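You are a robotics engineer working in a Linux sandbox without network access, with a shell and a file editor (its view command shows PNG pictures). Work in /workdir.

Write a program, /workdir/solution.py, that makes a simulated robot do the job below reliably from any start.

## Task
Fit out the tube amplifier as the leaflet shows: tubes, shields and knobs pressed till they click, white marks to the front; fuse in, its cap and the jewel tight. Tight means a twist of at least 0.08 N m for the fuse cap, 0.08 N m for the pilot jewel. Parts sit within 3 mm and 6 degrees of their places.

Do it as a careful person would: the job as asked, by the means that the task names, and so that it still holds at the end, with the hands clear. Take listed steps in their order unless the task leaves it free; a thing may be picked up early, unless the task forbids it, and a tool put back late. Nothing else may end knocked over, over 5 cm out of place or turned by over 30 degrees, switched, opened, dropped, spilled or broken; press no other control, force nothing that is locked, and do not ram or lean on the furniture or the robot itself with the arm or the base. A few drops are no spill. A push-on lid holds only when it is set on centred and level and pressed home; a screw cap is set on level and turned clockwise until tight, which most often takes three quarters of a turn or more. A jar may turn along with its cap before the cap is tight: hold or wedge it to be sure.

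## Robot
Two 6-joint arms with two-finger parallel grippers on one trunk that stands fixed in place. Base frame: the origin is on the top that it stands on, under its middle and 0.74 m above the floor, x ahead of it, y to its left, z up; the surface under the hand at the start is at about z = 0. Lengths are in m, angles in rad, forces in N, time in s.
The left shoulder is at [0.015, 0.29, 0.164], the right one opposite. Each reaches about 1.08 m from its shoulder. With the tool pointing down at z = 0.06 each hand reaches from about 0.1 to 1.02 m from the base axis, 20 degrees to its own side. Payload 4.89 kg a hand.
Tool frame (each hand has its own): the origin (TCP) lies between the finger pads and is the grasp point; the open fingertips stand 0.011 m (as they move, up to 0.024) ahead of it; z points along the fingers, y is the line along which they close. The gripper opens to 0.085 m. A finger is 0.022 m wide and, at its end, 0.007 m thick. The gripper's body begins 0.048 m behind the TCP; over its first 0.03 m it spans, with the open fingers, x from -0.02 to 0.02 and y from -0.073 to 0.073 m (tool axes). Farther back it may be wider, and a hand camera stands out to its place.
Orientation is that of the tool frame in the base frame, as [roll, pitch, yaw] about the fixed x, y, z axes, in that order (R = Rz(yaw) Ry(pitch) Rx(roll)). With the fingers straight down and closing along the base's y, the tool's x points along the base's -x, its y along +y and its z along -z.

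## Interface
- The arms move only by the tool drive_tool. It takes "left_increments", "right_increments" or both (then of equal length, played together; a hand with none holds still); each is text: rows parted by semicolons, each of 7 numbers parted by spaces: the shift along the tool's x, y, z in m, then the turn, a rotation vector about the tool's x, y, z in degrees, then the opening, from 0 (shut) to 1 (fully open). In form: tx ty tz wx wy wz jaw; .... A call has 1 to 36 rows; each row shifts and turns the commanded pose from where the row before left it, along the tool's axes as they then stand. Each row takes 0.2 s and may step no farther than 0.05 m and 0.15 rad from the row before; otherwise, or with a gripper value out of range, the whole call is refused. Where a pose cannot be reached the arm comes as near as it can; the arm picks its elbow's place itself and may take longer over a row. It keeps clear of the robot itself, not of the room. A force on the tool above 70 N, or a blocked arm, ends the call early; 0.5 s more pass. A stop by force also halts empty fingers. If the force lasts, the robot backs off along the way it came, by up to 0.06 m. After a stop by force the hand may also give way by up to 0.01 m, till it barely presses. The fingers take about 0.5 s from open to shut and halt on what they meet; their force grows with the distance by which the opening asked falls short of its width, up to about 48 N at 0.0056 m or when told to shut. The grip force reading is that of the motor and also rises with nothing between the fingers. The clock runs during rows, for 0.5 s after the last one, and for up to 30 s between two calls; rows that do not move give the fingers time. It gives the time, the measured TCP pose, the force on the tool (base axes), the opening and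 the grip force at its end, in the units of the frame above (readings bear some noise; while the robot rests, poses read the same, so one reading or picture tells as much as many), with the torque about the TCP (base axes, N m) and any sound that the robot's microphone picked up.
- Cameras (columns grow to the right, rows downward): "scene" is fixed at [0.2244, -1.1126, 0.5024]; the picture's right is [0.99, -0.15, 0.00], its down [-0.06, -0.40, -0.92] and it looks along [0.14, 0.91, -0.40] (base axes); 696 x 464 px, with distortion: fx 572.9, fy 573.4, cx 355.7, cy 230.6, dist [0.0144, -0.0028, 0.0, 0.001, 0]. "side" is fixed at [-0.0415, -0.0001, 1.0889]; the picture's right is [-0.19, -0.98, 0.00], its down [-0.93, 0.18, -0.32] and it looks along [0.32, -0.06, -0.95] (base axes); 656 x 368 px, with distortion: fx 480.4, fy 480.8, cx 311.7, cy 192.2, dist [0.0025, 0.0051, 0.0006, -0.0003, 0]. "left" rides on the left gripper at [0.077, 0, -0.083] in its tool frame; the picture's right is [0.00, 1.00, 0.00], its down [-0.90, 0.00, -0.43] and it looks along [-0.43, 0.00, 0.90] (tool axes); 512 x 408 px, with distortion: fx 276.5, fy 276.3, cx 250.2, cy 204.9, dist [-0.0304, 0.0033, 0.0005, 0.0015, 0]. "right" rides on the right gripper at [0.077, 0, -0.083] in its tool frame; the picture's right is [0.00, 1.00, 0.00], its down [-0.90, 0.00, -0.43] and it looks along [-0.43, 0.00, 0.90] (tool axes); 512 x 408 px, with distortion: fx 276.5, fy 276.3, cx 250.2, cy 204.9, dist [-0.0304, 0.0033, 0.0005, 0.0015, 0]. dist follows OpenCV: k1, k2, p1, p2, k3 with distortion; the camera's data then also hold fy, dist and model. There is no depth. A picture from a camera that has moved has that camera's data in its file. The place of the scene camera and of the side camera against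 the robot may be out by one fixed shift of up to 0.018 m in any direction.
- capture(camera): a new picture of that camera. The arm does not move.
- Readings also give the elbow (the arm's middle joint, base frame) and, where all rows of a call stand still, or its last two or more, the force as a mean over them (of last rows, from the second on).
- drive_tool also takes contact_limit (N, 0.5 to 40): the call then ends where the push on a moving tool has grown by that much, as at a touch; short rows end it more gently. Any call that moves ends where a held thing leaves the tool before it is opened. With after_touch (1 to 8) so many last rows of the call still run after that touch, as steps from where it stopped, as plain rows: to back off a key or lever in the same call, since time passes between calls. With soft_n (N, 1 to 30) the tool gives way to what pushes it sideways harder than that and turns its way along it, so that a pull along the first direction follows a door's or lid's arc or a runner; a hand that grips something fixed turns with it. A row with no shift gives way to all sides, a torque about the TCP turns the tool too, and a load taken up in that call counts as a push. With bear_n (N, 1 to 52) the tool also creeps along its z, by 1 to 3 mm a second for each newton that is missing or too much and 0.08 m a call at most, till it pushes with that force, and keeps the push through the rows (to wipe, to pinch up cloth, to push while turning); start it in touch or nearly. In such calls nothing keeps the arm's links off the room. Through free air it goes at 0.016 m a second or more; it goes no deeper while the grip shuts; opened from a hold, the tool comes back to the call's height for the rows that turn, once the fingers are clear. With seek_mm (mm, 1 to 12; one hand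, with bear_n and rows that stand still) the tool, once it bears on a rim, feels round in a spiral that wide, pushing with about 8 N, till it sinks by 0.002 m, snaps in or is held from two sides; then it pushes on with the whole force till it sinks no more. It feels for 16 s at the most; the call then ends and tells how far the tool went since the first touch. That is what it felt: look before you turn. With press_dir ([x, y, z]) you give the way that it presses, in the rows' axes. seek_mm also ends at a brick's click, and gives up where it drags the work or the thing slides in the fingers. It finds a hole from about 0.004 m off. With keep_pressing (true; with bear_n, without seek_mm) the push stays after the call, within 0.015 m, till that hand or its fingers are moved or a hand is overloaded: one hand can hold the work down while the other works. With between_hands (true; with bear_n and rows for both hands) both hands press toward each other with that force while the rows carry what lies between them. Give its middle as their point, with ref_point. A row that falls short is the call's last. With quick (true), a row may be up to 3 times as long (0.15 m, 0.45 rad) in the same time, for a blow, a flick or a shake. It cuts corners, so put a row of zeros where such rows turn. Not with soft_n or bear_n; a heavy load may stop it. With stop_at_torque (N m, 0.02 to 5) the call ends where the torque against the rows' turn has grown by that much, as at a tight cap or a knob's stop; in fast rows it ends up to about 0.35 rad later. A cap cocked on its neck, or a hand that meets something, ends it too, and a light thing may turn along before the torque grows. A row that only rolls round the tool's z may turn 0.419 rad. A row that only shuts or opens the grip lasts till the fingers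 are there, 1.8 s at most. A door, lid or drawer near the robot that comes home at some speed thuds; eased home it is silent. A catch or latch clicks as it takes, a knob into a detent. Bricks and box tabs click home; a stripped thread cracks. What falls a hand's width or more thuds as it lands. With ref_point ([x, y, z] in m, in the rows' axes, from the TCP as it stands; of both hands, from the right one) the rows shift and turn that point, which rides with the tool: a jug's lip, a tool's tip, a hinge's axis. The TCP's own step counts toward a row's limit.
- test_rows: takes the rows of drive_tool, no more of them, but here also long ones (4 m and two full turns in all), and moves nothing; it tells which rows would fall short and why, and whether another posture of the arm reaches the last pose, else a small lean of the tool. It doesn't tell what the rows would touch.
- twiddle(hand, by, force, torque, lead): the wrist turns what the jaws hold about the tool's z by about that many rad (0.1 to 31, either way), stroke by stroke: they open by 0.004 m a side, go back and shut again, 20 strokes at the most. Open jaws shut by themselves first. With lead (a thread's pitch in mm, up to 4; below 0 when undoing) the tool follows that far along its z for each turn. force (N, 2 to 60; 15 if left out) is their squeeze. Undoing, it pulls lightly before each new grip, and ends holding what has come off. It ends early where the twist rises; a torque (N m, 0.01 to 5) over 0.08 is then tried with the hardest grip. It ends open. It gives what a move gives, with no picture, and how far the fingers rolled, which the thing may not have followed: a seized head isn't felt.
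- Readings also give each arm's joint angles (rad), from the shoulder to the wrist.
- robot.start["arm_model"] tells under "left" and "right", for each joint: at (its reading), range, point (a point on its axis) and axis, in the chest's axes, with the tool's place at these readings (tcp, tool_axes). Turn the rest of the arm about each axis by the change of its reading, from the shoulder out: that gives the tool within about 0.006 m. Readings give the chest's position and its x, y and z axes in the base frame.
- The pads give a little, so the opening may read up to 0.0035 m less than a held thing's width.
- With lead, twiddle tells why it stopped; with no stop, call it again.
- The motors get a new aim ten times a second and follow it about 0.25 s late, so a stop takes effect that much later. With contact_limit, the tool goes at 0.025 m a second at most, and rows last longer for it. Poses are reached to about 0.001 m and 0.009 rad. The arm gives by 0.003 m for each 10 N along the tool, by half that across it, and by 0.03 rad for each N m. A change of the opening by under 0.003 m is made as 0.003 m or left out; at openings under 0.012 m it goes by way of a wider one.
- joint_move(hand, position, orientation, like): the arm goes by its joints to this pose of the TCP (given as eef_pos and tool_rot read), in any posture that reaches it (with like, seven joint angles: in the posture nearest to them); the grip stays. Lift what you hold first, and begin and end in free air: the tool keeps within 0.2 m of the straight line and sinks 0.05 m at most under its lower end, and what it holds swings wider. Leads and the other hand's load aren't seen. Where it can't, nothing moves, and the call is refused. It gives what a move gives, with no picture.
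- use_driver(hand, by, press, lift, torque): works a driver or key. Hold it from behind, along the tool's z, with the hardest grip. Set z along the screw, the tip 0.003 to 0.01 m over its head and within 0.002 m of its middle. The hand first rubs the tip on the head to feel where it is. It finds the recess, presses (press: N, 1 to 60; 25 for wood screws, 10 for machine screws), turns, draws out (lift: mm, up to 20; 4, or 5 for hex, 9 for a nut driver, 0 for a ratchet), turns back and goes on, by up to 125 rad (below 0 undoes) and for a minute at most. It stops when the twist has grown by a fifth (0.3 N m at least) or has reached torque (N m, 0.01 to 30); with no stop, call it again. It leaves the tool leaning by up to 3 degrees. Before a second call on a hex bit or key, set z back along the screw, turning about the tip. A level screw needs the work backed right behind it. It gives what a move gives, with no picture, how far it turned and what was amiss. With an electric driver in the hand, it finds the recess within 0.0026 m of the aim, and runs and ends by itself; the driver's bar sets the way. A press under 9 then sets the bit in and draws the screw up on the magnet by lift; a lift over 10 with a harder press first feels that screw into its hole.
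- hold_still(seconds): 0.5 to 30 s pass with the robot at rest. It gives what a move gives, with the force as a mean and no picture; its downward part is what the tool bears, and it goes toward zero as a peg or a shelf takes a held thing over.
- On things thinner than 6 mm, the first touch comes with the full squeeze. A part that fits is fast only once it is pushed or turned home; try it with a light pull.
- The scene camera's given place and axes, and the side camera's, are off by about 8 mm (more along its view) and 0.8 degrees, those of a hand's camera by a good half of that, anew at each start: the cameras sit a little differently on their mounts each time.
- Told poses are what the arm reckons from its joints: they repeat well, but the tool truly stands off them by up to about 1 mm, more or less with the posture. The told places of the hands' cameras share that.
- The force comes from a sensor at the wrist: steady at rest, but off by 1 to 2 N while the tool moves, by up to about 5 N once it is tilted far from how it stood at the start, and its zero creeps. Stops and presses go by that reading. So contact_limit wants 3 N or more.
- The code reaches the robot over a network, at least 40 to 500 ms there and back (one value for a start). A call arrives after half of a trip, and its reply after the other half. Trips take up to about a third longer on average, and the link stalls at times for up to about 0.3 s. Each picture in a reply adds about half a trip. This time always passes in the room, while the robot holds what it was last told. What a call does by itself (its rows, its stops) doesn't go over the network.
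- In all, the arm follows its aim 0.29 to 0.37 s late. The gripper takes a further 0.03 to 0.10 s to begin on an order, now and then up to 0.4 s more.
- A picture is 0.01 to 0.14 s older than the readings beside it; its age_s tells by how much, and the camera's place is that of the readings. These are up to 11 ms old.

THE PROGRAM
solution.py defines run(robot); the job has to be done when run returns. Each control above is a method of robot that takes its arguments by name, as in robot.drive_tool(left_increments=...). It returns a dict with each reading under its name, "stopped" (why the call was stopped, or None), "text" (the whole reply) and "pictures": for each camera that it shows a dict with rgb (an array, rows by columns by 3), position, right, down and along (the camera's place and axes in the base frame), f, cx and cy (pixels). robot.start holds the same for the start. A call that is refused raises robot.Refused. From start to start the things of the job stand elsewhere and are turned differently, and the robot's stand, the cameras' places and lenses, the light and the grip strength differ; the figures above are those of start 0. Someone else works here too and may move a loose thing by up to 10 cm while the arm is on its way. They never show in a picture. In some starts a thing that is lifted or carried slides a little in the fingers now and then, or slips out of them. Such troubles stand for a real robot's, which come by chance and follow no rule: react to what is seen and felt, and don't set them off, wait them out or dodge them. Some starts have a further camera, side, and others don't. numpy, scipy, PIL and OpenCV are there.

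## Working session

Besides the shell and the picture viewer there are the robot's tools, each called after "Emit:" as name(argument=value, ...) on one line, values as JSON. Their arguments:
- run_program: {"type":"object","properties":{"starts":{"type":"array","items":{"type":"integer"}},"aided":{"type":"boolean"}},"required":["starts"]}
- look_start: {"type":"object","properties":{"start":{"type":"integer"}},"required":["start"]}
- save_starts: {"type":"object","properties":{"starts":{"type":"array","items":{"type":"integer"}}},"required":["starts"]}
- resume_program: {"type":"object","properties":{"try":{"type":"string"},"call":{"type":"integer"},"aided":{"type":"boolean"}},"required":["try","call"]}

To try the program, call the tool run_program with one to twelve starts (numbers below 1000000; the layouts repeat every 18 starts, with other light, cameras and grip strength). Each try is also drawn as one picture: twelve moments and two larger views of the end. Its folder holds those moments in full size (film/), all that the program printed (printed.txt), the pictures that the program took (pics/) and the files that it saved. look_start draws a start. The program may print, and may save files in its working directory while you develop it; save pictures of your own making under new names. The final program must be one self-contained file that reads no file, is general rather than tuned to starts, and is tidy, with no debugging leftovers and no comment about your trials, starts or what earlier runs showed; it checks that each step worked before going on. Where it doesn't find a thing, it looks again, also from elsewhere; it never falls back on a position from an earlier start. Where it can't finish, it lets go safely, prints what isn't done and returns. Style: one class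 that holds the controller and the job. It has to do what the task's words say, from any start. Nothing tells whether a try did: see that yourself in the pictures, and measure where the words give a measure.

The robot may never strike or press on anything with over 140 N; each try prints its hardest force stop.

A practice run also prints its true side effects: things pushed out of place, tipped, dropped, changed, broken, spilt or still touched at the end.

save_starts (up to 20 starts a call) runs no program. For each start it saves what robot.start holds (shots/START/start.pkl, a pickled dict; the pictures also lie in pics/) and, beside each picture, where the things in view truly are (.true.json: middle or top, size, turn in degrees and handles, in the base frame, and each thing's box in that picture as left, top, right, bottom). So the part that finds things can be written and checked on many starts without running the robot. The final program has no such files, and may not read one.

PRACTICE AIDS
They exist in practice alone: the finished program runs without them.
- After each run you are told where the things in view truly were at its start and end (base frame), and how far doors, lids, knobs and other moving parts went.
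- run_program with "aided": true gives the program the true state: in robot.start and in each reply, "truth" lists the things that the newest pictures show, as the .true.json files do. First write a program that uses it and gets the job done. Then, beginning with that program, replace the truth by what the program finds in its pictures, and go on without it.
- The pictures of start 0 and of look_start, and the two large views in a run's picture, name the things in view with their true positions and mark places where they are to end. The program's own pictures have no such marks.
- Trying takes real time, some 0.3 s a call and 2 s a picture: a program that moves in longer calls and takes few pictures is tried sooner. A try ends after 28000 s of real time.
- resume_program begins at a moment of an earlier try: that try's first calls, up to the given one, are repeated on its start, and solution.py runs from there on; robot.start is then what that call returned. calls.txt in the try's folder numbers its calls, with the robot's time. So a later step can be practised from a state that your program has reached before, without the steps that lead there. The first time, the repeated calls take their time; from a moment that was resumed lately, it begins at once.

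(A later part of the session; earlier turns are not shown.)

View /workdir/pics/side0.png

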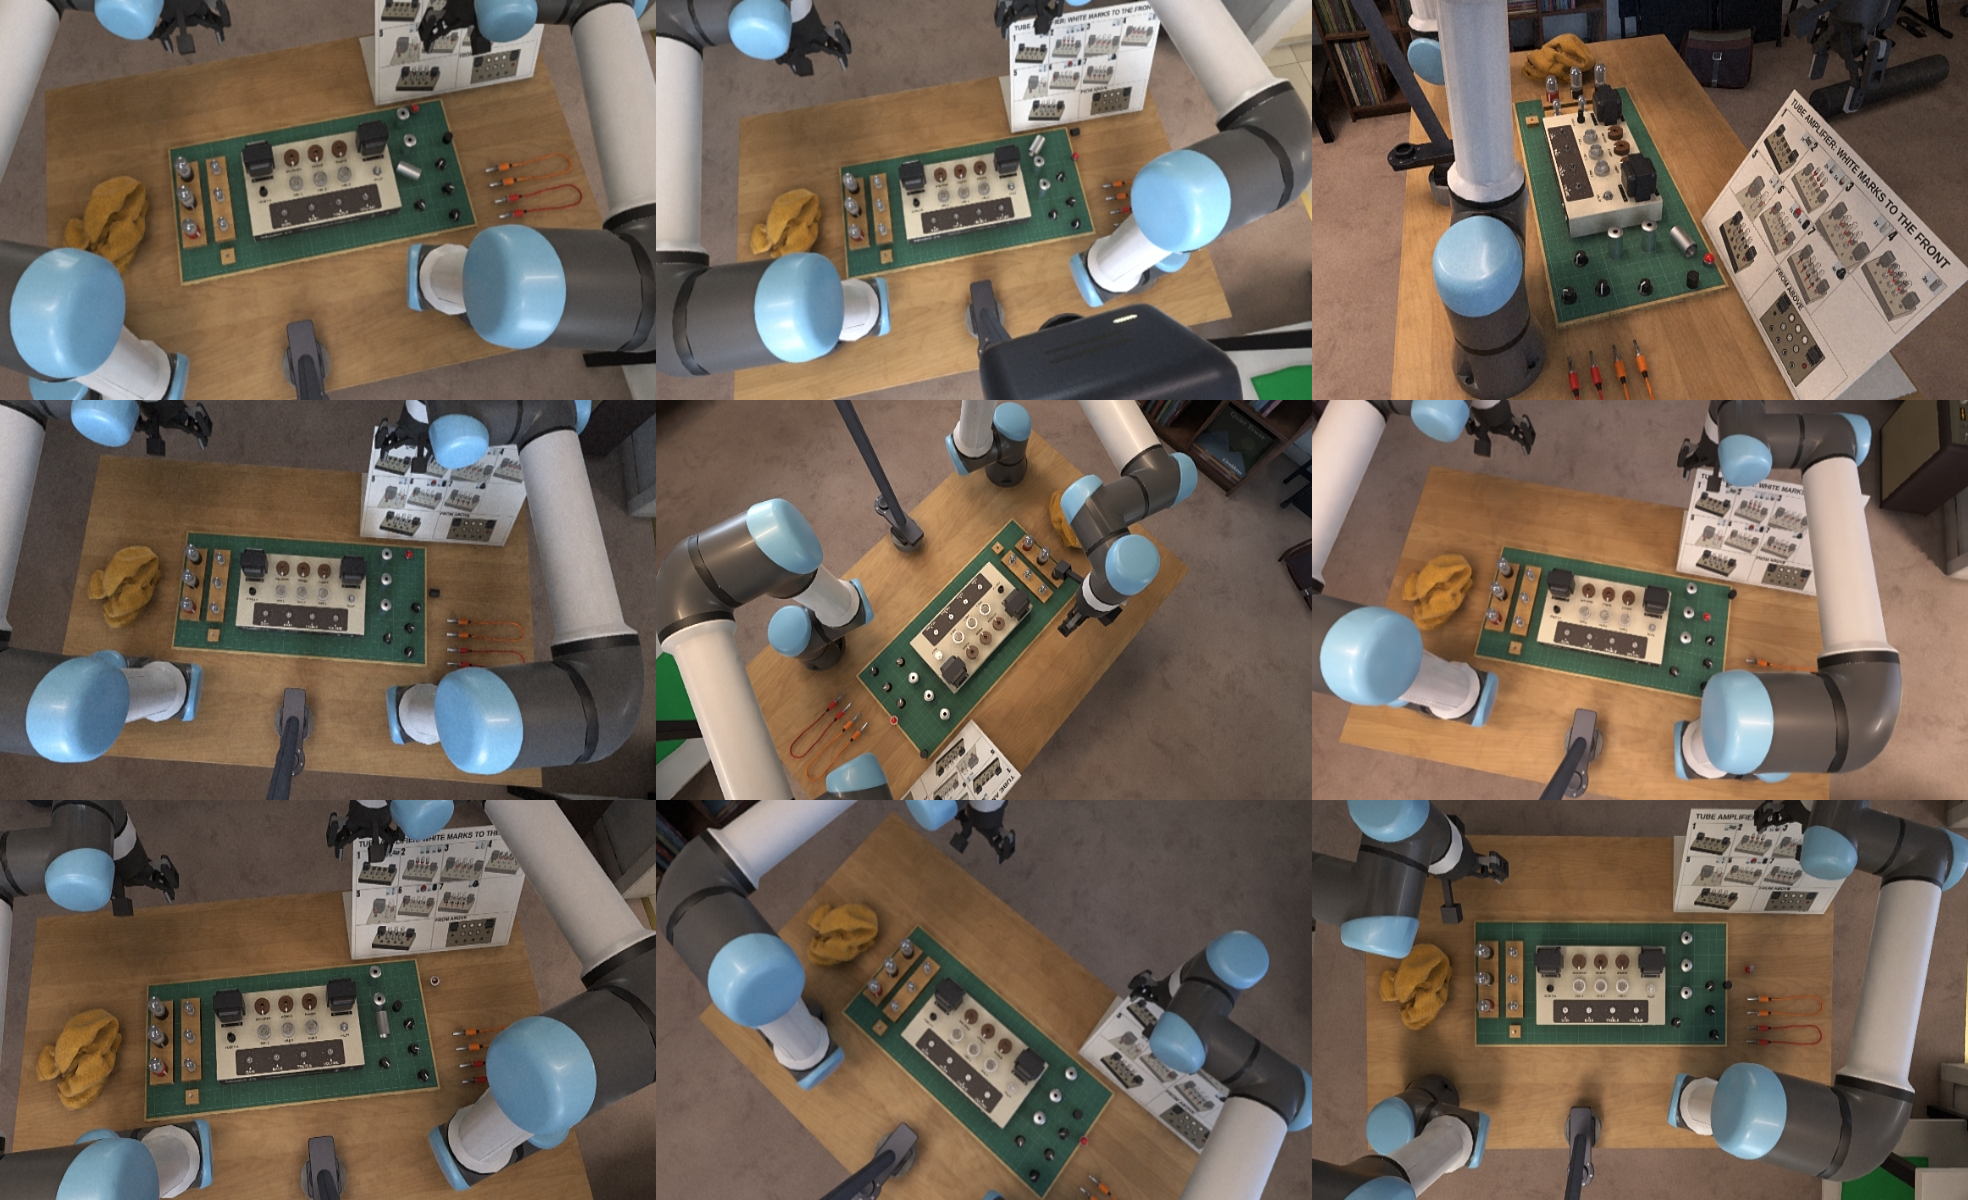

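View /workdir/pics/side1.png

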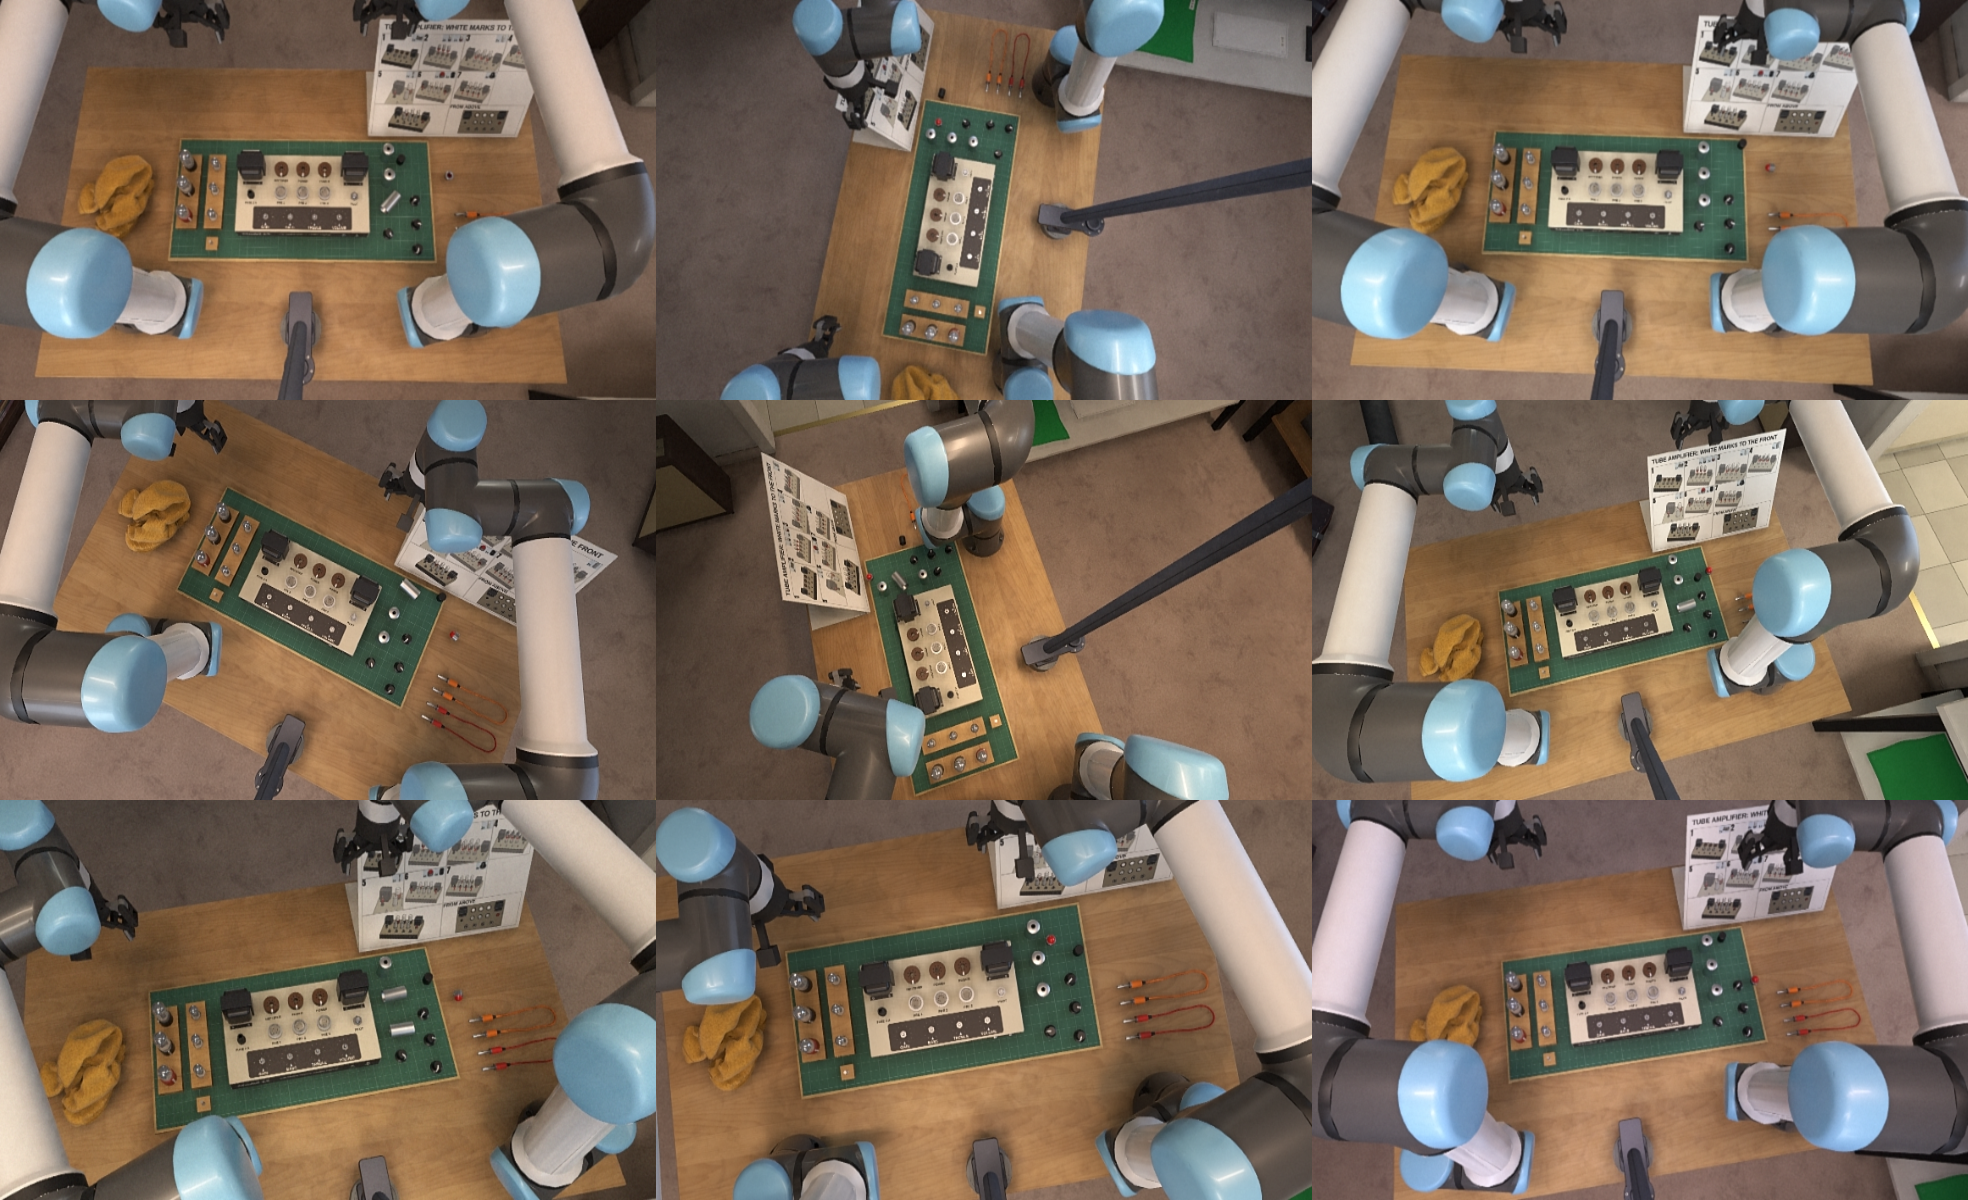

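```bash
cd /workdir && cat > tabl.py <<'E'
import json,glob,pickle,sys,numpy as np
for s in range(20):
    th={}
    for f in sorted(glob.glob(f'shots/{s}/pics/*.true.json')):
        for t in json.load(open(f))['things']:
            th[(t['name'],tuple(t['centre']))]=t
    r=[t for t in th.values() if t['name']=='rectifier tube'][0]
    o=np.array(r['centre'][:2]); a=np.radians(r['yaw']+40)
    R=np.array([[np.cos(a),np.sin(a)],[-np.sin(a),np.cos(a)]])
    print('==',s,r['centre'],r['yaw'],len(th))
    out=[]
    for k in sorted(th):
        t=th[k]
        p=(R@(np.array(t['centre'][:2])-o)*1000).round().astype(int)
        n=t['name'].split()[-1] if 'tube' not in t['name'].split()[-1] else t['name'].split()[0]
        key=(n,p[0],p[1],round(t['yaw']-np.degrees(a)))
        if n in('rectifier','preamp','power','leaflet','fuse') and s not in (0,13): 
            out.append(f"{n[:3]}{key[3]}") ; continue
        out.append(f"{n}({p[0]},{p[1]},{int(t['centre'][2]*1000)}) y{key[3]}"+(f" T{t['tilt']}" if t['tilt'] else ''))
    print('   ','; '.join(out))
E
python3 tabl.py
```

```text
== 0 [0.31, 0.205, 0.052] -40.0 16
    knob(-72,-605,22) y-110; knob(-35,-530,22) y-55; knob(-11,-605,22) y-20; knob(50,-605,22) y-140; leaflet(325,-695,133) y-90; cap(105,-635,25) y-93; jewel(193,-574,23) y-120; power(65,0,60) y-65; power(130,0,60) y-150; preamp(0,-70,40) y-90; preamp(65,-70,40) y-90; preamp(130,-70,40) y-90; rectifier(0,0,52) y-40; shield(44,-521,27) y53 T90; shield(99,-530,40) y-90; shield(165,-530,40) y-90
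== 1 [0.26, 0.305, 0.052] -40.0 16
    knob(-72,-605,22) y-110; knob(-36,-548,22) y-95; knob(-11,-605,22) y-20; knob(65,-596,22) y-146; cap(193,-676,10) y4 T89; fus-90; jewel(114,-651,23) y-43; pow-65; pow-150; pre-90; pre-90; pre-90; rec-40; shield(33,-530,40) y-90; shield(99,-530,40) y-90; shield(162,-545,27) y-42 T90
== 2 [0.26, 0.255, 0.052] -40.0 16
    knob(-72,-605,22) y-110; knob(-35,-530,22) y-55; knob(-11,-605,22) y-20; knob(64,-623,22) y-68; lea-90; cap(150,-635,25) y-124; jewel(197,-599,23) y-69; pow-65; pow-150; pre-90; pre-90; pre-90; rec-40; shield(33,-530,40) y-90; shield(99,-530,40) y-90; shield(164,-547,27) y104 T90
== 3 [0.26, 0.305, 0.052] -40.0 16
    knob(-72,-605,22) y-110; knob(-42,-546,22) y81; knob(-11,-605,22) y-20; knob(44,-623,22) y-37; cap(88,-677,10) y176 T89; fus-90; jewel(184,-600,23) y40; pow-65; pow-150; pre-90; pre-90; pre-90; rec-40; shield(33,-530,40) y-90; shield(99,-530,40) y-90; shield(165,-530,40) y-90
== 4 [0.31, 0.255, 0.052] -40.0 16
    knob(-72,-605,22) y-110; knob(-35,-530,22) y-55; knob(-11,-605,22) y-20; knob(50,-605,22) y-140; lea-90; cap(194,-644,25) y-123; jewel(70,-649,23) y-1; pow-65; pow-150; pre-90; pre-90; pre-90; rec-40; shield(33,-530,40) y-90; shield(99,-530,40) y-90; shield(165,-530,40) y-90
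== 5 [0.26, 0.305, 0.052] -40.0 16
    knob(-72,-605,22) y-110; knob(-48,-516,22) y-52; knob(-11,-605,22) y-20; knob(50,-605,22) y-140; lea-90; cap(183,-653,25) y88; jewel(109,-587,23) y-64; pow-65; pow-150; pre-90; pre-90; pre-90; rec-40; shield(33,-530,40) y-90; shield(99,-530,40) y-90; shield(165,-530,40) y-90
== 6 [0.26, 0.355, 0.052] -40.0 16
    knob(-72,-618,22) y-64; knob(-35,-530,22) y-55; knob(-11,-605,22) y-20; knob(50,-605,22) y-140; lea-90; cap(92,-580,25) y-91; jewel(148,-689,11) y180 T165; pow-65; pow-150; pre-90; pre-90; pre-90; rec-40; shield(52,-537,27) y0 T90; shield(99,-530,40) y-90; shield(165,-530,40) y-90
== 7 [0.26, 0.305, 0.052] -40.0 16
    knob(-72,-605,22) y-110; knob(-35,-530,22) y-55; knob(-11,-605,22) y-20; knob(50,-605,22) y-140; lea-89; cap(107,-605,25) y-90; jewel(69,-653,23) y-111; pow-65; pow-150; pre-90; pre-90; pre-90; rec-40; shield(33,-530,40) y-90; shield(99,-530,40) y-90; shield(165,-530,40) y-90
== 8 [0.31, 0.255, 0.052] -40.0 16
    knob(-74,-617,22) y-38; knob(-43,-511,22) y29; knob(-11,-605,22) y-20; knob(50,-605,22) y-140; lea-90; cap(53,-650,25) y18; jewel(93,-714,10) y3 T90; pow-65; pow-150; pre-90; pre-90; pre-90; rec-40; shield(33,-530,40) y-90; shield(99,-530,40) y-90; shield(165,-530,40) y-90
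== 9 [0.26, 0.305, 0.052] -40.0 16
    knob(-72,-605,22) y-110; knob(-35,-530,22) y-55; knob(-11,-605,22) y-20; knob(50,-605,22) y-140; lea-90; cap(154,-570,25) y-179; jewel(117,-699,11) y31 T165; pow-65; pow-150; pre-90; pre-90; pre-90; rec-40; shield(41,-537,27) y-42 T90; shield(99,-530,40) y-90; shield(165,-530,40) y-90
== 10 [0.26, 0.355, 0.052] -40.0 16
    knob(-72,-605,22) y-110; knob(-50,-521,22) y95; knob(-11,-605,22) y-20; knob(66,-596,22) y68; lea-90; cap(162,-680,10) y-4 T89; jewel(154,-583,23) y-72; pow-65; pow-150; pre-90; pre-90; pre-90; rec-40; shield(33,-530,40) y-90; shield(99,-530,40) y-90; shield(165,-530,40) y-90
== 11 [0.26, 0.305, 0.052] -40.0 16
    knob(-72,-605,22) y-110; knob(-20,-525,22) y13; knob(-11,-605,22) y-20; knob(50,-605,22) y-140; lea-90; cap(193,-643,25) y100; jewel(138,-720,10) y-5 T90; pow-65; pow-150; pre-90; pre-90; pre-90; rec-40; shield(33,-530,40) y-90; shield(99,-530,40) y-90; shield(165,-530,40) y-90
== 12 [0.31, 0.405, 0.052] -40.0 16
    knob(-72,-605,22) y-110; knob(-35,-530,22) y-55; knob(-11,-605,22) y-20; knob(64,-596,22) y-111; cap(202,-638,25) y124; fus-90; jewel(130,-711,10) y168 T90; pow-65; pow-150; pre-90; pre-90; pre-90; rec-40; shield(33,-530,40) y-90; shield(99,-530,40) y-90; shield(182,-549,27) y73 T90
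== 13 [0.26, 0.205, 0.052] -40.0 16Traceback (most recent call last):
  File "/workdir/tabl.py", line 16, in <module>
    key=(n,p[0],p[1],round(t['yaw']-np.degrees(a)))
                           ~^^^^^^^
KeyError: 'yaw'
```

```bash
cd /workdir && sed -i "s/t\['yaw'\]/t.get('yaw',999)/" tabl.py && python3 tabl.py | tail -14; grep -h -o '{"name[^}]*}' shots/13/pics/*.true.json | grep -v yaw
```

```text
    knob(-72,-618,22) y-64; knob(-35,-530,22) y-55; knob(-11,-605,22) y-20; knob(50,-605,22) y-140; lea-90; cap(92,-580,25) y-91; jewel(148,-689,11) y180 T165; pow-65; pow-150; pre-90; pre-90; pre-90; rec-40; shield(52,-537,27) y0 T90; shield(99,-530,40) y-90; shield(165,-530,40) y-90
== 7 [0.26, 0.305, 0.052] -40.0 16
    knob(-72,-605,22) y-110; knob(-35,-530,22) y-55; knob(-11,-605,22) y-20; knob(50,-605,22) y-140; lea-89; cap(107,-605,25) y-90; jewel(69,-653,23) y-111; pow-65; pow-150; pre-90; pre-90; pre-90; rec-40; shield(33,-530,40) y-90; shield(99,-530,40) y-90; shield(165,-530,40) y-90
== 8 [0.31, 0.255, 0.052] -40.0 16
    knob(-74,-617,22) y-38; knob(-43,-511,22) y29; knob(-11,-605,22) y-20; knob(50,-605,22) y-140; lea-90; cap(53,-650,25) y18; jewel(93,-714,10) y3 T90; pow-65; pow-150; pre-90; pre-90; pre-90; rec-40; shield(33,-530,40) y-90; shield(99,-530,40) y-90; shield(165,-530,40) y-90
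== 9 [0.26, 0.305, 0.052] -40.0 16
    knob(-72,-605,22) y-110; knob(-35,-530,22) y-55; knob(-11,-605,22) y-20; knob(50,-605,22) y-140; lea-90; cap(154,-570,25) y-179; jewel(117,-699,11) y31 T165; pow-65; pow-150; pre-90; pre-90; pre-90; rec-40; shield(41,-537,27) y-42 T90; shield(99,-530,40) y-90; shield(165,-530,40) y-90
== 10 [0.26, 0.355, 0.052] -40.0 16
    knob(-72,-605,22) y-110; knob(-50,-521,22) y95; knob(-11,-605,22) y-20; knob(66,-596,22) y68; lea-90; cap(162,-680,10) y-4 T89; jewel(154,-583,23) y-72; pow-65; pow-150; pre-90; pre-90; pre-90; rec-40; shield(33,-530,40) y-90; shield(99,-530,40) y-90; shield(165,-530,40) y-90
== 11 [0.26, 0.305, 0.052] -40.0 16
    knob(-72,-605,22) y-110; knob(-20,-525,22) y13; knob(-11,-605,22) y-20; knob(50,-605,22) y-140; lea-90; cap(193,-643,25) y100; jewel(138,-720,10) y-5 T90; pow-65; pow-150; pre-90; pre-90; pre-90; rec-40; shield(33,-530,40) y-90; shield(99,-530,40) y-90; shield(165,-530,40) y-90
== 12 [0.31, 0.405, 0.052] -40.0 16
    knob(-72,-605,22) y-110; knob(-35,-530,22) y-55; knob(-11,-605,22) y-20; knob(64,-596,22) y-111; cap(202,-638,25) y124; fus-90; jewel(130,-711,10) y168 T90; pow-65; pow-150; pre-90; pre-90; pre-90; rec-40; shield(33,-530,40) y-90; shield(99,-530,40) y-90; shield(182,-549,27) y73 T90
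== 13 [0.26, 0.205, 0.052] -40.0 16
{"name": "red patch lead", "centre": [0.185, -0.65, 0.003], "corners": [[0.203, -0.708, 0.002], [0.203, -0.571, 0.007], [0.167, -0.571, 0.007], [0.169, -0.712, 0.002]], "top_z": 0.007}
{"name": "red patch lead", "centre": [0.185, -0.65, 0.003], "corners": [[0.203, -0.708, 0.002], [0.203, -0.571, 0.007], [0.167, -0.571, 0.007], [0.169, -0.712, 0.002]], "top_z": 0.007, "box": [290, 93, 394, 131]}
{"name": "red patch lead", "centre": [0.185, -0.65, 0.003], "corners": [[0.203, -0.708, 0.002], [0.203, -0.571, 0.007], [0.167, -0.571, 0.007], [0.169, -0.712, 0.002]], "top_z": 0.007, "box": [441, 356, 520, 394]}
{"name": "red patch lead", "centre": [0.185, -0.65, 0.003], "corners": [[0.203, -0.708, 0.002], [0.203, -0.571, 0.007], [0.167, -0.571, 0.007], [0.169, -0.712, 0.002]], "top_z": 0.007}Traceback (most recent call last):
  File "/workdir/tabl.py", line 19, in <module>
    out.append(f"{n}({p[0]},{p[1]},{int(t['centre'][2]*1000)}) y{key[3]}"+(f" T{t['tilt']}" if t['tilt'] else ''))
                                                                                               ~^^^^^^^^
KeyError: 'tilt'
```

```bash
cd /workdir && sed -i "s/if t\['tilt'\]/if t.get('tilt')/" tabl.py && python3 tabl.py | tail -14
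```

```text
== 13 [0.26, 0.205, 0.052] -40.0 16
    knob(-72,-605,22) y-110; knob(-16,-544,22) y-59; knob(-11,-605,22) y-20; knob(50,-605,22) y-140; cap(72,-684,10) y174 T90; jewel(205,-589,23) y93; power(65,0,60) y-65; power(130,0,60) y-150; preamp(0,-70,40) y-90; preamp(65,-70,40) y-90; preamp(130,-70,40) y-90; rectifier(0,0,52) y-40; lead(-75,-855,3) y999; shield(33,-530,40) y-90; shield(110,-547,27) y-66 T90; shield(165,-530,40) y-90
== 14 [0.26, 0.305, 0.052] -40.0 16
    knob(-72,-605,22) y-110; knob(-35,-530,22) y-55; knob(-11,-605,22) y-20; knob(50,-605,22) y-140; lea-90; cap(107,-605,25) y-90; jewel(121,-649,23) y37; pow-65; pow-150; pre-90; pre-90; pre-90; rec-40; shield(27,-543,27) y-85 T90; shield(99,-530,40) y-90; shield(165,-530,40) y-90
== 15 [0.31, 0.405, 0.052] -40.0 16
    knob(-72,-605,22) y-110; knob(-35,-530,22) y-55; knob(-11,-605,22) y-20; knob(50,-605,22) y-140; lea-90; cap(127,-633,25) y-67; jewel(78,-701,10) y80 T90; pow-65; pow-150; pre-90; pre-90; pre-90; rec-40; shield(19,-541,27) y89 T90; shield(102,-543,27) y-86 T90; shield(165,-530,40) y-90
== 16 [0.31, 0.355, 0.052] -40.0 16
    knob(-72,-605,22) y-110; knob(-52,-540,22) y175; knob(-11,-605,22) y-20; knob(50,-605,22) y-140; cap(107,-631,25) y114; fus-90; jewel(140,-573,23) y177; pow-65; pow-150; pre-90; pre-90; pre-90; rec-40; shield(33,-530,40) y-90; shield(99,-530,40) y-90; shield(165,-530,40) y-90
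== 17 [0.31, 0.255, 0.052] -40.0 16
    knob(-72,-605,22) y-110; knob(-35,-530,22) y-55; knob(-11,-605,22) y-20; knob(50,-605,22) y-140; cap(184,-585,25) y65; fus-90; jewel(56,-652,23) y161; pow-65; pow-150; pre-90; pre-90; pre-90; rec-40; shield(33,-530,40) y-90; shield(99,-530,40) y-90; shield(165,-530,40) y-90
== 18 [0.31, 0.205, 0.052] -40.0 16
    knob(-72,-605,22) y-110; knob(-35,-530,22) y-55; knob(-11,-605,22) y-20; knob(50,-605,22) y-140; lea-90; cap(105,-635,25) y-93; jewel(193,-574,23) y-120; pow-65; pow-150; pre-90; pre-90; pre-90; rec-40; shield(44,-521,27) y53 T90; shield(99,-530,40) y-90; shield(165,-530,40) y-90
== 19 [0.26, 0.305, 0.052] -40.0 16
    knob(-72,-605,22) y-110; knob(-36,-548,22) y-95; knob(-11,-605,22) y-20; knob(65,-596,22) y-146; cap(193,-676,10) y4 T89; fus-90; jewel(114,-651,23) y-44; pow-65; pow-150; pre-90; pre-90; pre-90; rec-40; shield(33,-530,40) y-90; shield(99,-530,40) y-90; shield(162,-545,27) y-42 T90
```

```bash
mkdir -p /workdir/dev && cd /workdir && cat > dev/base.py <<'E'
import numpy as np, cv2, pickle, json
from scipy.spatial.transform import Rotation as Rot
DOWN=np.diag([-1.,1.,-1.])
def rz(d): return Rot.from_euler('z',d,degrees=True).as_matrix()
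def ry(d): return Rot.from_euler('y',d,degrees=True).as_matrix()
def rx(d): return Rot.from_euler('x',d,degrees=True).as_matrix()
CAM=np.array([0.077,0,-0.083]); ALONG=np.array([-0.43,0,0.903])
class B:
    def __init__(s,robot):
        s.r=robot; s.last=dict(robot.start); s.jaw={h:min(1,s.last[h+'_opening']/0.085) for h in('left','right')}; s.n=0
    def upd(s,rep):
        s.last.update(rep); return rep
    def pose(s,h):
        return np.array(s.last[h+'_eef_pos']),Rot.from_euler('xyz',s.last[h+'_tool_rot']).as_matrix()
    def rows(s,h,way,step=0.04,turn=0.14):
        p,R=s.pose(h); out=[]
        for q,Q,j in way:
            q=p if q is None else np.array(q,float); Q=R if Q is None else Q
            if j is not None: s.jaw[h]=j
            w=Rot.from_matrix(R.T@Q).as_rotvec()
            n=max(1,int(np.ceil(max(np.linalg.norm(q-p)/step,np.linalg.norm(w)/turn))))
            d=(q-p)/n; dR=Rot.from_rotvec(w/n).as_matrix()
            for i in range(n):
                out.append([*(R.T@d),*np.degrees(w/n),s.jaw[h]]); R=R@dR
            p=q
        return out
    def txt(s,rows): return '; '.join(' '.join(f'{v:.5f}' for v in r) for r in rows)
    def drive(s,h,rows,**k):
        for i in range(0,len(rows),36):
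            rep=s.upd(s.r.drive_tool(**{h+'_increments':s.txt(rows[i:i+36])},**k))
            if rep['stopped']: print('  stopped',rep['stopped']); break
        return rep
    def go(s,h,p=None,R=None,jaw=None,step=0.04,**k):
        return s.drive(h,s.rows(h,[(p,R,jaw)],step),**k)
    def still(s,h,n=1,jaw=None,**k):
        if jaw is not None: s.jaw[h]=jaw
        return s.drive(h,[[0,0,0,0,0,0,s.jaw[h]]]*n,**k)
    def cap(s,c,name=None):
        rep=s.upd(s.r.capture(camera=c)); pic=rep['pictures'][c]
        if name:
            pic=dict(pic); pic['read']={k:v for k,v in s.last.items() if k not in('pictures','arm_model')}
            pickle.dump(pic,open(name+'.pkl','wb')); cv2.imwrite(name+'.png',pic['rgb'][...,::-1])
        return pic
    def aim(s,h,t,dist,R,name=None):
        p=np.array(t)-R@(CAM+ALONG*dist)
        s.go(h,p,R); q,Q=s.pose(h)
        print(name,'err',((q-p)*1000).round(1),np.degrees(Rot.from_matrix(Q@R.T).as_rotvec()).round(2),s.last[h+'_joint angles'])
        return s.cap(h,name)
    def say(s,h,tag=''):
        L=s.last; extra=[l for l in L['text'].split('\n') if not l.startswith(('left_','right_','chest','time_s'))]
        print(tag,'t',L['time_s'],L[h+'_eef_pos'],L[h+'_tool_rot'],'F',L[h+'_contact_force'],'T',L[h+'_wrist_torque'],'open',L[h+'_opening'],L[h+'_gripper_force'],extra)
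E
cat > dev/e1.py <<'E'
def run(robot):
    b=B(robot)
    print(robot.start.keys())
    o=np.array([t for t in robot.start['truth'] if t['name']=='rectifier tube'][0]['centre'])*[1,1,0]
    L=o+[0.325,-0.695,0.14]
    R=ry(-30)@DOWN
    rep=b.go('right',[0.42,o[1]-0.6,0.30],R); print(rep.keys(),rep['text'],rep['pictures'].keys())
    b.aim('right',L+[-0.02,0,0],0.30,R,'leaf_all')
    print(b.last['text'])
    k=0
    for dx,dz in((0.01,0.07),(-0.03,0.0),(-0.06,-0.05)):
        for dy in (0.15,0.05,-0.05,-0.15):
            b.aim('right',L+[dx,dy,dz],0.18,R,f'leaf{k}'); k+=1
    b.go('right',[0.40,o[1]-0.6,0.28],ry(25)@DOWN)
    b.aim('right',o+[0.07,-0.6,0.0],0.33,ry(25.4)@DOWN,'parts')
    b.aim('right',o+[0.06,-0.3,0.05],0.30,ry(25.4)@DOWN,'amp')
    print(json.dumps(b.last['truth']))
    for i,dy in enumerate((-0.2,-0.3,-0.4)):
        b.aim('right',o+[0.06,dy,0.05],0.2,ry(10)@DOWN,f'amp{i}')
    b.aim('right',o+[0.07,-0.6,0.0],0.25,DOWN,'parts2')
    b.aim('left',o+[0.05,-0.04,0.05],0.28,ry(25.4)@DOWN,'tubes')
    b.aim('left',o+[0.05,-0.04,0.05],0.2,DOWN,'tubes2')
    b.aim('left',o+[0.05,-0.04,0.05],0.25,ry(-20)@DOWN,'tubes3')
    print(json.dumps(b.last['truth']))
E
cat dev/base.py dev/e1.py > solution.py
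```

```text
(no output)
```

Emit:
run_program(starts=[0], aided=true)

```text
start 0: the program ran to its end; ended at 46 s after 46 calls; force stops 0; side effects: none; picture: runs/003_start0/film.png
truly, at the start (base frame, m): rectifier tube middle [0.31, 0.205, 0.052], turned -40.0 degrees; power tube middle [0.44, 0.205, 0.06], turned -150.0 degrees; power tube middle [0.375, 0.205, 0.06], turned -65.0 degrees; preamp tube middle [0.44, 0.135, 0.04], turned -90.0 degrees; tube shield middle [0.475, -0.325, 0.04], turned -90.0 degrees; preamp tube middle [0.375, 0.135, 0.04], turned -90.0 degrees; tube shield middle [0.409, -0.325, 0.04], turned -90.0 degrees; preamp tube middle [0.31, 0.135, 0.04], turned -90.0 degrees; tube shield middle [0.354, -0.316, 0.027], turned 53.0 degrees; fuse cap middle [0.415, -0.43, 0.025], turned -93.0 degrees; pilot jewel middle [0.503, -0.369, 0.023], turned -120.0 degrees; amplifier knob middle [0.275, -0.325, 0.022], turned -55.0 degrees; amplifier knob middle [0.36, -0.4, 0.022], turned -140.0 degrees; amplifier knob middle [0.299, -0.4, 0.022], turned -20.0 degrees; amplifier knob middle [0.238, -0.4, 0.022], turned -110.0 degrees; amplifier leaflet middle [0.635, -0.49, 0.133], turned -90.0 degrees
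truly, at the end (base frame, m): glass fuse middle [0.245, 0.135, 0.028], turned -90.0 degrees; rectifier tube middle [0.31, 0.205, 0.052], turned -40.0 degrees; power tube middle [0.44, 0.205, 0.06], turned -150.0 degrees; power tube middle [0.375, 0.205, 0.06], turned -65.0 degrees; preamp tube middle [0.44, 0.135, 0.04], turned -90.0 degrees; tube shield middle [0.475, -0.325, 0.04], turned -90.0 degrees; preamp tube middle [0.375, 0.135, 0.04], turned -90.0 degrees; tube shield middle [0.409, -0.325, 0.04], turned -90.0 degrees; preamp tube middle [0.31, 0.135, 0.04], turned -90.0 degrees; tube shield middle [0.354, -0.316, 0.027], turned 53.0 degrees; fuse cap middle [0.415, -0.43, 0.025], turned -93.0 degrees; pilot jewel middle [0.503, -0.369, 0.023], turned -120.0 degrees; amplifier knob middle [0.275, -0.325, 0.022], turned -55.0 degrees; amplifier knob middle [0.36, -0.4, 0.022], turned -140.0 degrees; amplifier knob middle [0.299, -0.4, 0.022], turned -20.0 degrees; amplifier knob middle [0.238, -0.4, 0.022], turned -110.0 degrees
17, 1.459, 0.234]
tubes2 err [0. 0. 0.] [0.38 0.11 0.09] [0.37, -0.183, 0.0, 2.265, 2.079, 1.576, 0.372]
tubes3 err [0.3 0.8 0.1] [-0.46  0.   -0.2 ] [0.581, -0.469, 0.0, 2.492, 2.323, 1.754, 0.553]
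[{"name": "glass fuse", "centre": [0.245, 0.135, 0.028], "size": [0.006, 0.006, 0.032], "yaw": -90.0, "tilt": 0, "foot_top_z": [0.012, 0.044]}, {"name": "rectifier tube", "centre": [0.31, 0.205, 0.052], "size": [0.033, 0.033, 0.076], "yaw": -40.0, "tilt": 0, "foot_top_z": [0.015, 0.09]}, {"name": "power tube", "centre": [0.44, 0.205, 0.06], "size": [0.033, 0.033, 0.092], "yaw": -150.0, "tilt": 0, "foot_top_z": [0.015, 0.106]}, {"name": "power tube", "centre": [0.375, 0.205, 0.06], "size": [0.033, 0.033, 0.092], "yaw": -65.0, "tilt": 0, "foot_top_z": [0.015, 0.106]}, {"name": "preamp tube", "centre": [0.44, 0.135, 0.04], "size": [0.021, 0.021, 0.056], "yaw": -90.0, "tilt": 0, "foot_top_z": [0.012, 0.068]}, {"name": "tube shield", "centre": [0.475, -0.325, 0.04], "size": [0.03, 0.03, 0.055], "yaw": -90.0, "tilt": 0, "foot_top_z": [0.012, 0.067]}, {"name": "preamp tube", "centre": [0.375, 0.135, 0.04], "size": [0.021, 0.021, 0.056], "yaw": -90.0, "tilt": 0, "foot_top_z": [0.012, 0.068]}, {"name": "tube shield", "centre": [0.409, -0.325, 0.04], "size": [0.03, 0.03, 0.055], "yaw": -90.0, "tilt": 0, "foot_top_z": [0.012, 0.067]}, {"name": "preamp tube", "centre": [0.31, 0.135, 0.04], "size": [0.021, 0.021, 0.056], "yaw": -90.0, "tilt": 0, "foot_top_z": [0.012, 0.068]}, {"name": "tube shield", "centre": [0.354, -0.316, 0.027], "size": [0.03, 0.03, 0.055], "yaw": 53.0, "tilt": 90, "foot_top_z": [0.012, 0.042]}, {"name": "fuse cap", "centre": [0.415, -0.43, 0.025], "size": [0.021, 0.021, 0.025], "yaw": -93.0, "tilt": 0, "foot_top_z": [0.012, 0.037]}, {"name": "pilot jewel", "centre": [0.503, -0.369, 0.023], "size": [0.022, 0.021, 0.022], "yaw": -120.0, "tilt": 0, "foot_top_z": [0.012, 0.035]}, {"name": "amplifier knob", "centre": [0.275, -0.325, 0.022], "size": [0.028, 0.028, 0.019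], "yaw": -55.0, "tilt": 0, "foot_top_z": [0.012, 0.031]}, {"name": "amplifier knob", "centre": [0.36, -0.4, 0.022], "size": [0.028, 0.028, 0.019], "yaw": -140.0, "tilt": 0, "foot_top_z": [0.012, 0.031]}, {"name": "amplifier knob", "centre": [0.299, -0.4, 0.022], "size": [0.028, 0.028, 0.019], "yaw": -20.0, "tilt": 0, "foot_top_z": [0.012, 0.031]}, {"name": "amplifier knob", "centre": [0.238, -0.4, 0.022], "size": [0.028, 0.028, 0.019], "yaw": -110.0, "tilt": 0, "foot_top_z": [0.012, 0.031]}]
```

```bash
cd /workdir/runs/003_start0 && ls . | tr '\n' ' '; ls pics | head -5; grep -v '^\[{' printed.txt | cut -c1-420 | head -70; cat > /workdir/dev/mont.py <<'E'
import sys,cv2,numpy as np
out,cols,scale=sys.argv[1],int(sys.argv[2]),float(sys.argv[3]); ims=[]
for f in sys.argv[4:]:
    crop=None
    if '@' in f: f,c=f.split('@'); crop=[int(v) for v in c.split(',')]
    im=cv2.imread(f)
    if crop: im=im[crop[1]:crop[3],crop[0]:crop[2]]
    if scale<0: im=im[::-1,::-1]
    im=cv2.resize(im,None,fx=abs(scale),fy=abs(scale),interpolation=cv2.INTER_CUBIC)
    cv2.putText(im,f.split('/')[-1][:-4],(3,12),0,0.45,(0,255,255),1); ims.append(im)
H=max(i.shape[0] for i in ims);W=max(i.shape[1] for i in ims)
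ims=[cv2.copyMakeBorder(i,0,H-i.shape[0],0,W-i.shape[1],0) for i in ims]
while len(ims)%cols: ims.append(ims[0]*0)
cv2.imwrite(out,np.vstack([np.hstack(ims[i:i+cols]) for i in range(0,len(ims),cols)]))
E
python3 /workdir/dev/mont.py /workdir/pics/m.png 2 -1.8 leaf_all.png leaf0.png leaf2.png leaf4.png
```

```text
amp.pkl amp.png amp0.pkl amp0.png amp1.pkl amp1.png amp2.pkl amp2.png calls.txt film film.png leaf0.pkl leaf0.png leaf1.pkl leaf1.png leaf10.pkl leaf10.png leaf11.pkl leaf11.png leaf2.pkl leaf2.png leaf3.pkl leaf3.png leaf4.pkl leaf4.png leaf5.pkl leaf5.png leaf6.pkl leaf6.png leaf7.pkl leaf7.png leaf8.pkl leaf8.png leaf9.pkl leaf9.png leaf_all.pkl leaf_all.png parts.pkl parts.png parts2.pkl parts2.png pics printed.txt solution.py tubes.pkl tubes.png tubes2.pkl tubes2.png tubes3.pkl tubes3.png 000_left.json
000_left.png
000_right.json
000_right.png
000_scene.json
dict_keys(['stopped', 'text', 'time_s', 'left_eef_pos', 'left_tool_rot', 'left_contact_force', 'left_wrist_torque', 'left_opening', 'left_gripper_force', 'left_joint angles', 'left_elbow', 'right_eef_pos', 'right_tool_rot', 'right_contact_force', 'right_wrist_torque', 'right_opening', 'right_gripper_force', 'right_joint angles', 'right_elbow', 'chest position', 'chest axes', 'truth', 'pictures', 'arm_model'])
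dict_keys(['stopped', 'text', 'time_s', 'left_eef_pos', 'left_tool_rot', 'left_contact_force', 'left_wrist_torque', 'left_opening', 'left_gripper_force', 'left_joint angles', 'left_elbow', 'right_eef_pos', 'right_tool_rot', 'right_contact_force', 'right_wrist_torque', 'right_opening', 'right_gripper_force', 'right_joint angles', 'right_elbow', "right joints allow a turn about the tool's z of", 'chest position', 'ches
left_eef_pos: [0.5507, 0.1071, 0.3299]
left_tool_rot: [-3.142, 0.0, -3.141]
left_contact_force: [0.2, 0.2, 0.1]
left_wrist_torque: [-0.02, 0.04, 0.0]
left_opening: 0.0851
left_gripper_force: 0.0
left_joint angles: [0.335, 0.176, 0.0, 1.422, 1.599, 1.571, 0.335]
left_elbow: [0.128, 0.389, 0.5821]
right_eef_pos: [0.4204, -0.3943, 0.2995]
right_tool_rot: [-3.14, 0.52, -3.14]
right_contact_force: [0.9, 1.2, -0.3]
right_wrist_torque: [-0.15, 0.11, -0.06]
right_opening: 0.0851
right_gripper_force: 0.0
right_joint angles: [-0.48, -0.719, 0.0, 2.339, 2.093, 1.34, -0.426]
right_elbow: [-0.185, -0.285, 0.484]
right joints allow a turn about the tool's z of: [3.491, -2.618]
chest position: [0.0, 0.0, 0.1639]
chest axes: [[1.0, -0.0001, 0.0], [0.0001, 1.0, 0.0], [0.0, 0.0, 1.0]] dict_keys([])
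leaf_all err [ 0.1 -0.7  0.8] [ 0.43 -0.08  0.16] [-0.7, -0.49, 0.0, 2.299, 2.22, 1.236, -0.628]
taken
leaf0 err [ 0.3  0.2 -0.8] [-0.53 -0.08 -0.1 ] [-0.124, -0.091, 0.0, 2.054, 2.485, 1.517, -0.11]
leaf1 err [-0.6 -0.5  0.2] [0.33 0.09 0.1 ] [-0.374, -0.119, 0.0, 2.066, 2.438, 1.382, -0.326]
leaf2 err [-0.2 -0.6 -0.4] [-0.08 -0.19 -0.25] [-0.586, -0.084, 0.0, 2.032, 2.402, 1.292, -0.517]
leaf3 err [-0.2  0.5  0. ] [0.03 0.21 0.22] [-0.763, 0.0, 0.0, 1.932, 2.323, 1.218, -0.696]
leaf4 err [ 1.3  0.4 -0.4] [-0.08 -0.37 -0.14] [-0.14, -0.099, 0.0, 2.265, 2.691, 1.503, -0.119]
leaf5 err [ 0.  -0.7 -0.3] [0.18 0.09 0.08] [-0.41, -0.133, 0.0, 2.279, 2.63, 1.368, -0.361]
leaf6 err [ 0.  -0.2  0.8] [0.08 0.21 0.02] [-0.644, -0.099, 0.0, 2.234, 2.562, 1.265, -0.578]
leaf7 err [-0.6  0.1  0.6] [-0.33 -0.2   0.13] [-0.829, -0.014, 0.0, 2.142, 2.505, 1.194, -0.761]
leaf8 err [ 1.   0.5 -0.2] [-0.18  0.09 -0.14] [-0.152, -0.079, 0.0, 2.405, 2.843, 1.499, -0.131]
leaf9 err [ 0.  -0.4 -0.5] [0.28 0.09 0.19] [-0.449, -0.119, 0.0, 2.428, 2.786, 1.347, -0.396]
leaf10 err [-0.3  0.3  0.4] [ 0.02 -0.31 -0.08] [-0.695, -0.087, 0.0, 2.384, 2.719, 1.243, -0.621]
leaf11 err [-0.1 -0.2  0.3] [ 0.02  0.21 -0.19] [-0.881, 0.005, 0.0, 2.271, 2.628, 1.178, -0.808]
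parts err [-0.4  0.7 -0.6] [ 0.34  0.38 -0.07] [-0.243, -0.068, 0.0, 1.913, 1.405, 1.669, -0.222]
amp err [-0.5  0.1 -0. ] [-0.39 -0.3   0.22] [0.387, 0.145, 0.0, 1.639, 1.374, 1.417, 0.354]
amp0 err [0.3 0.4 0.4] [ 0.32  0.31 -0.03] [0.621, 0.22, 0.0, 1.822, 1.899, 1.463, 0.614]
amp1 err [-0.2  0.2  0.6] [ 0.09 -0.2  -0.11] [0.454, 0.051, 0.0, 2.016, 1.915, 1.494, 0.45]
amp2 err [-0.1  0.   0. ] [ 0.09 -0.2  -0.11] [0.237, -0.101, 0.0, 2.161, 1.895, 1.529, 0.236]
parts2 err [-0.2  0.1  0.3] [ 0.21  0.4  -0.09] [-0.393, -0.494, 0.0, 2.464, 1.962, 1.571, -0.393]
tubes err [-0.   0.4 -0.4] [-0.19 -0.08  0.05] [0.258, 0.045, 0.0, 1.801, 1.417, 1.459, 0.234]
tubes2 err [0. 0. 0.] [0.38 0.11 0.09] [0.37, -0.183, 0.0, 2.265, 2.079, 1.576, 0.372]
tubes3 err [0.3 0.8 0.1] [-0.46  0.   -0.2 ] [0.581, -0.469, 0.0, 2.492, 2.323, 1.754, 0.553]
```

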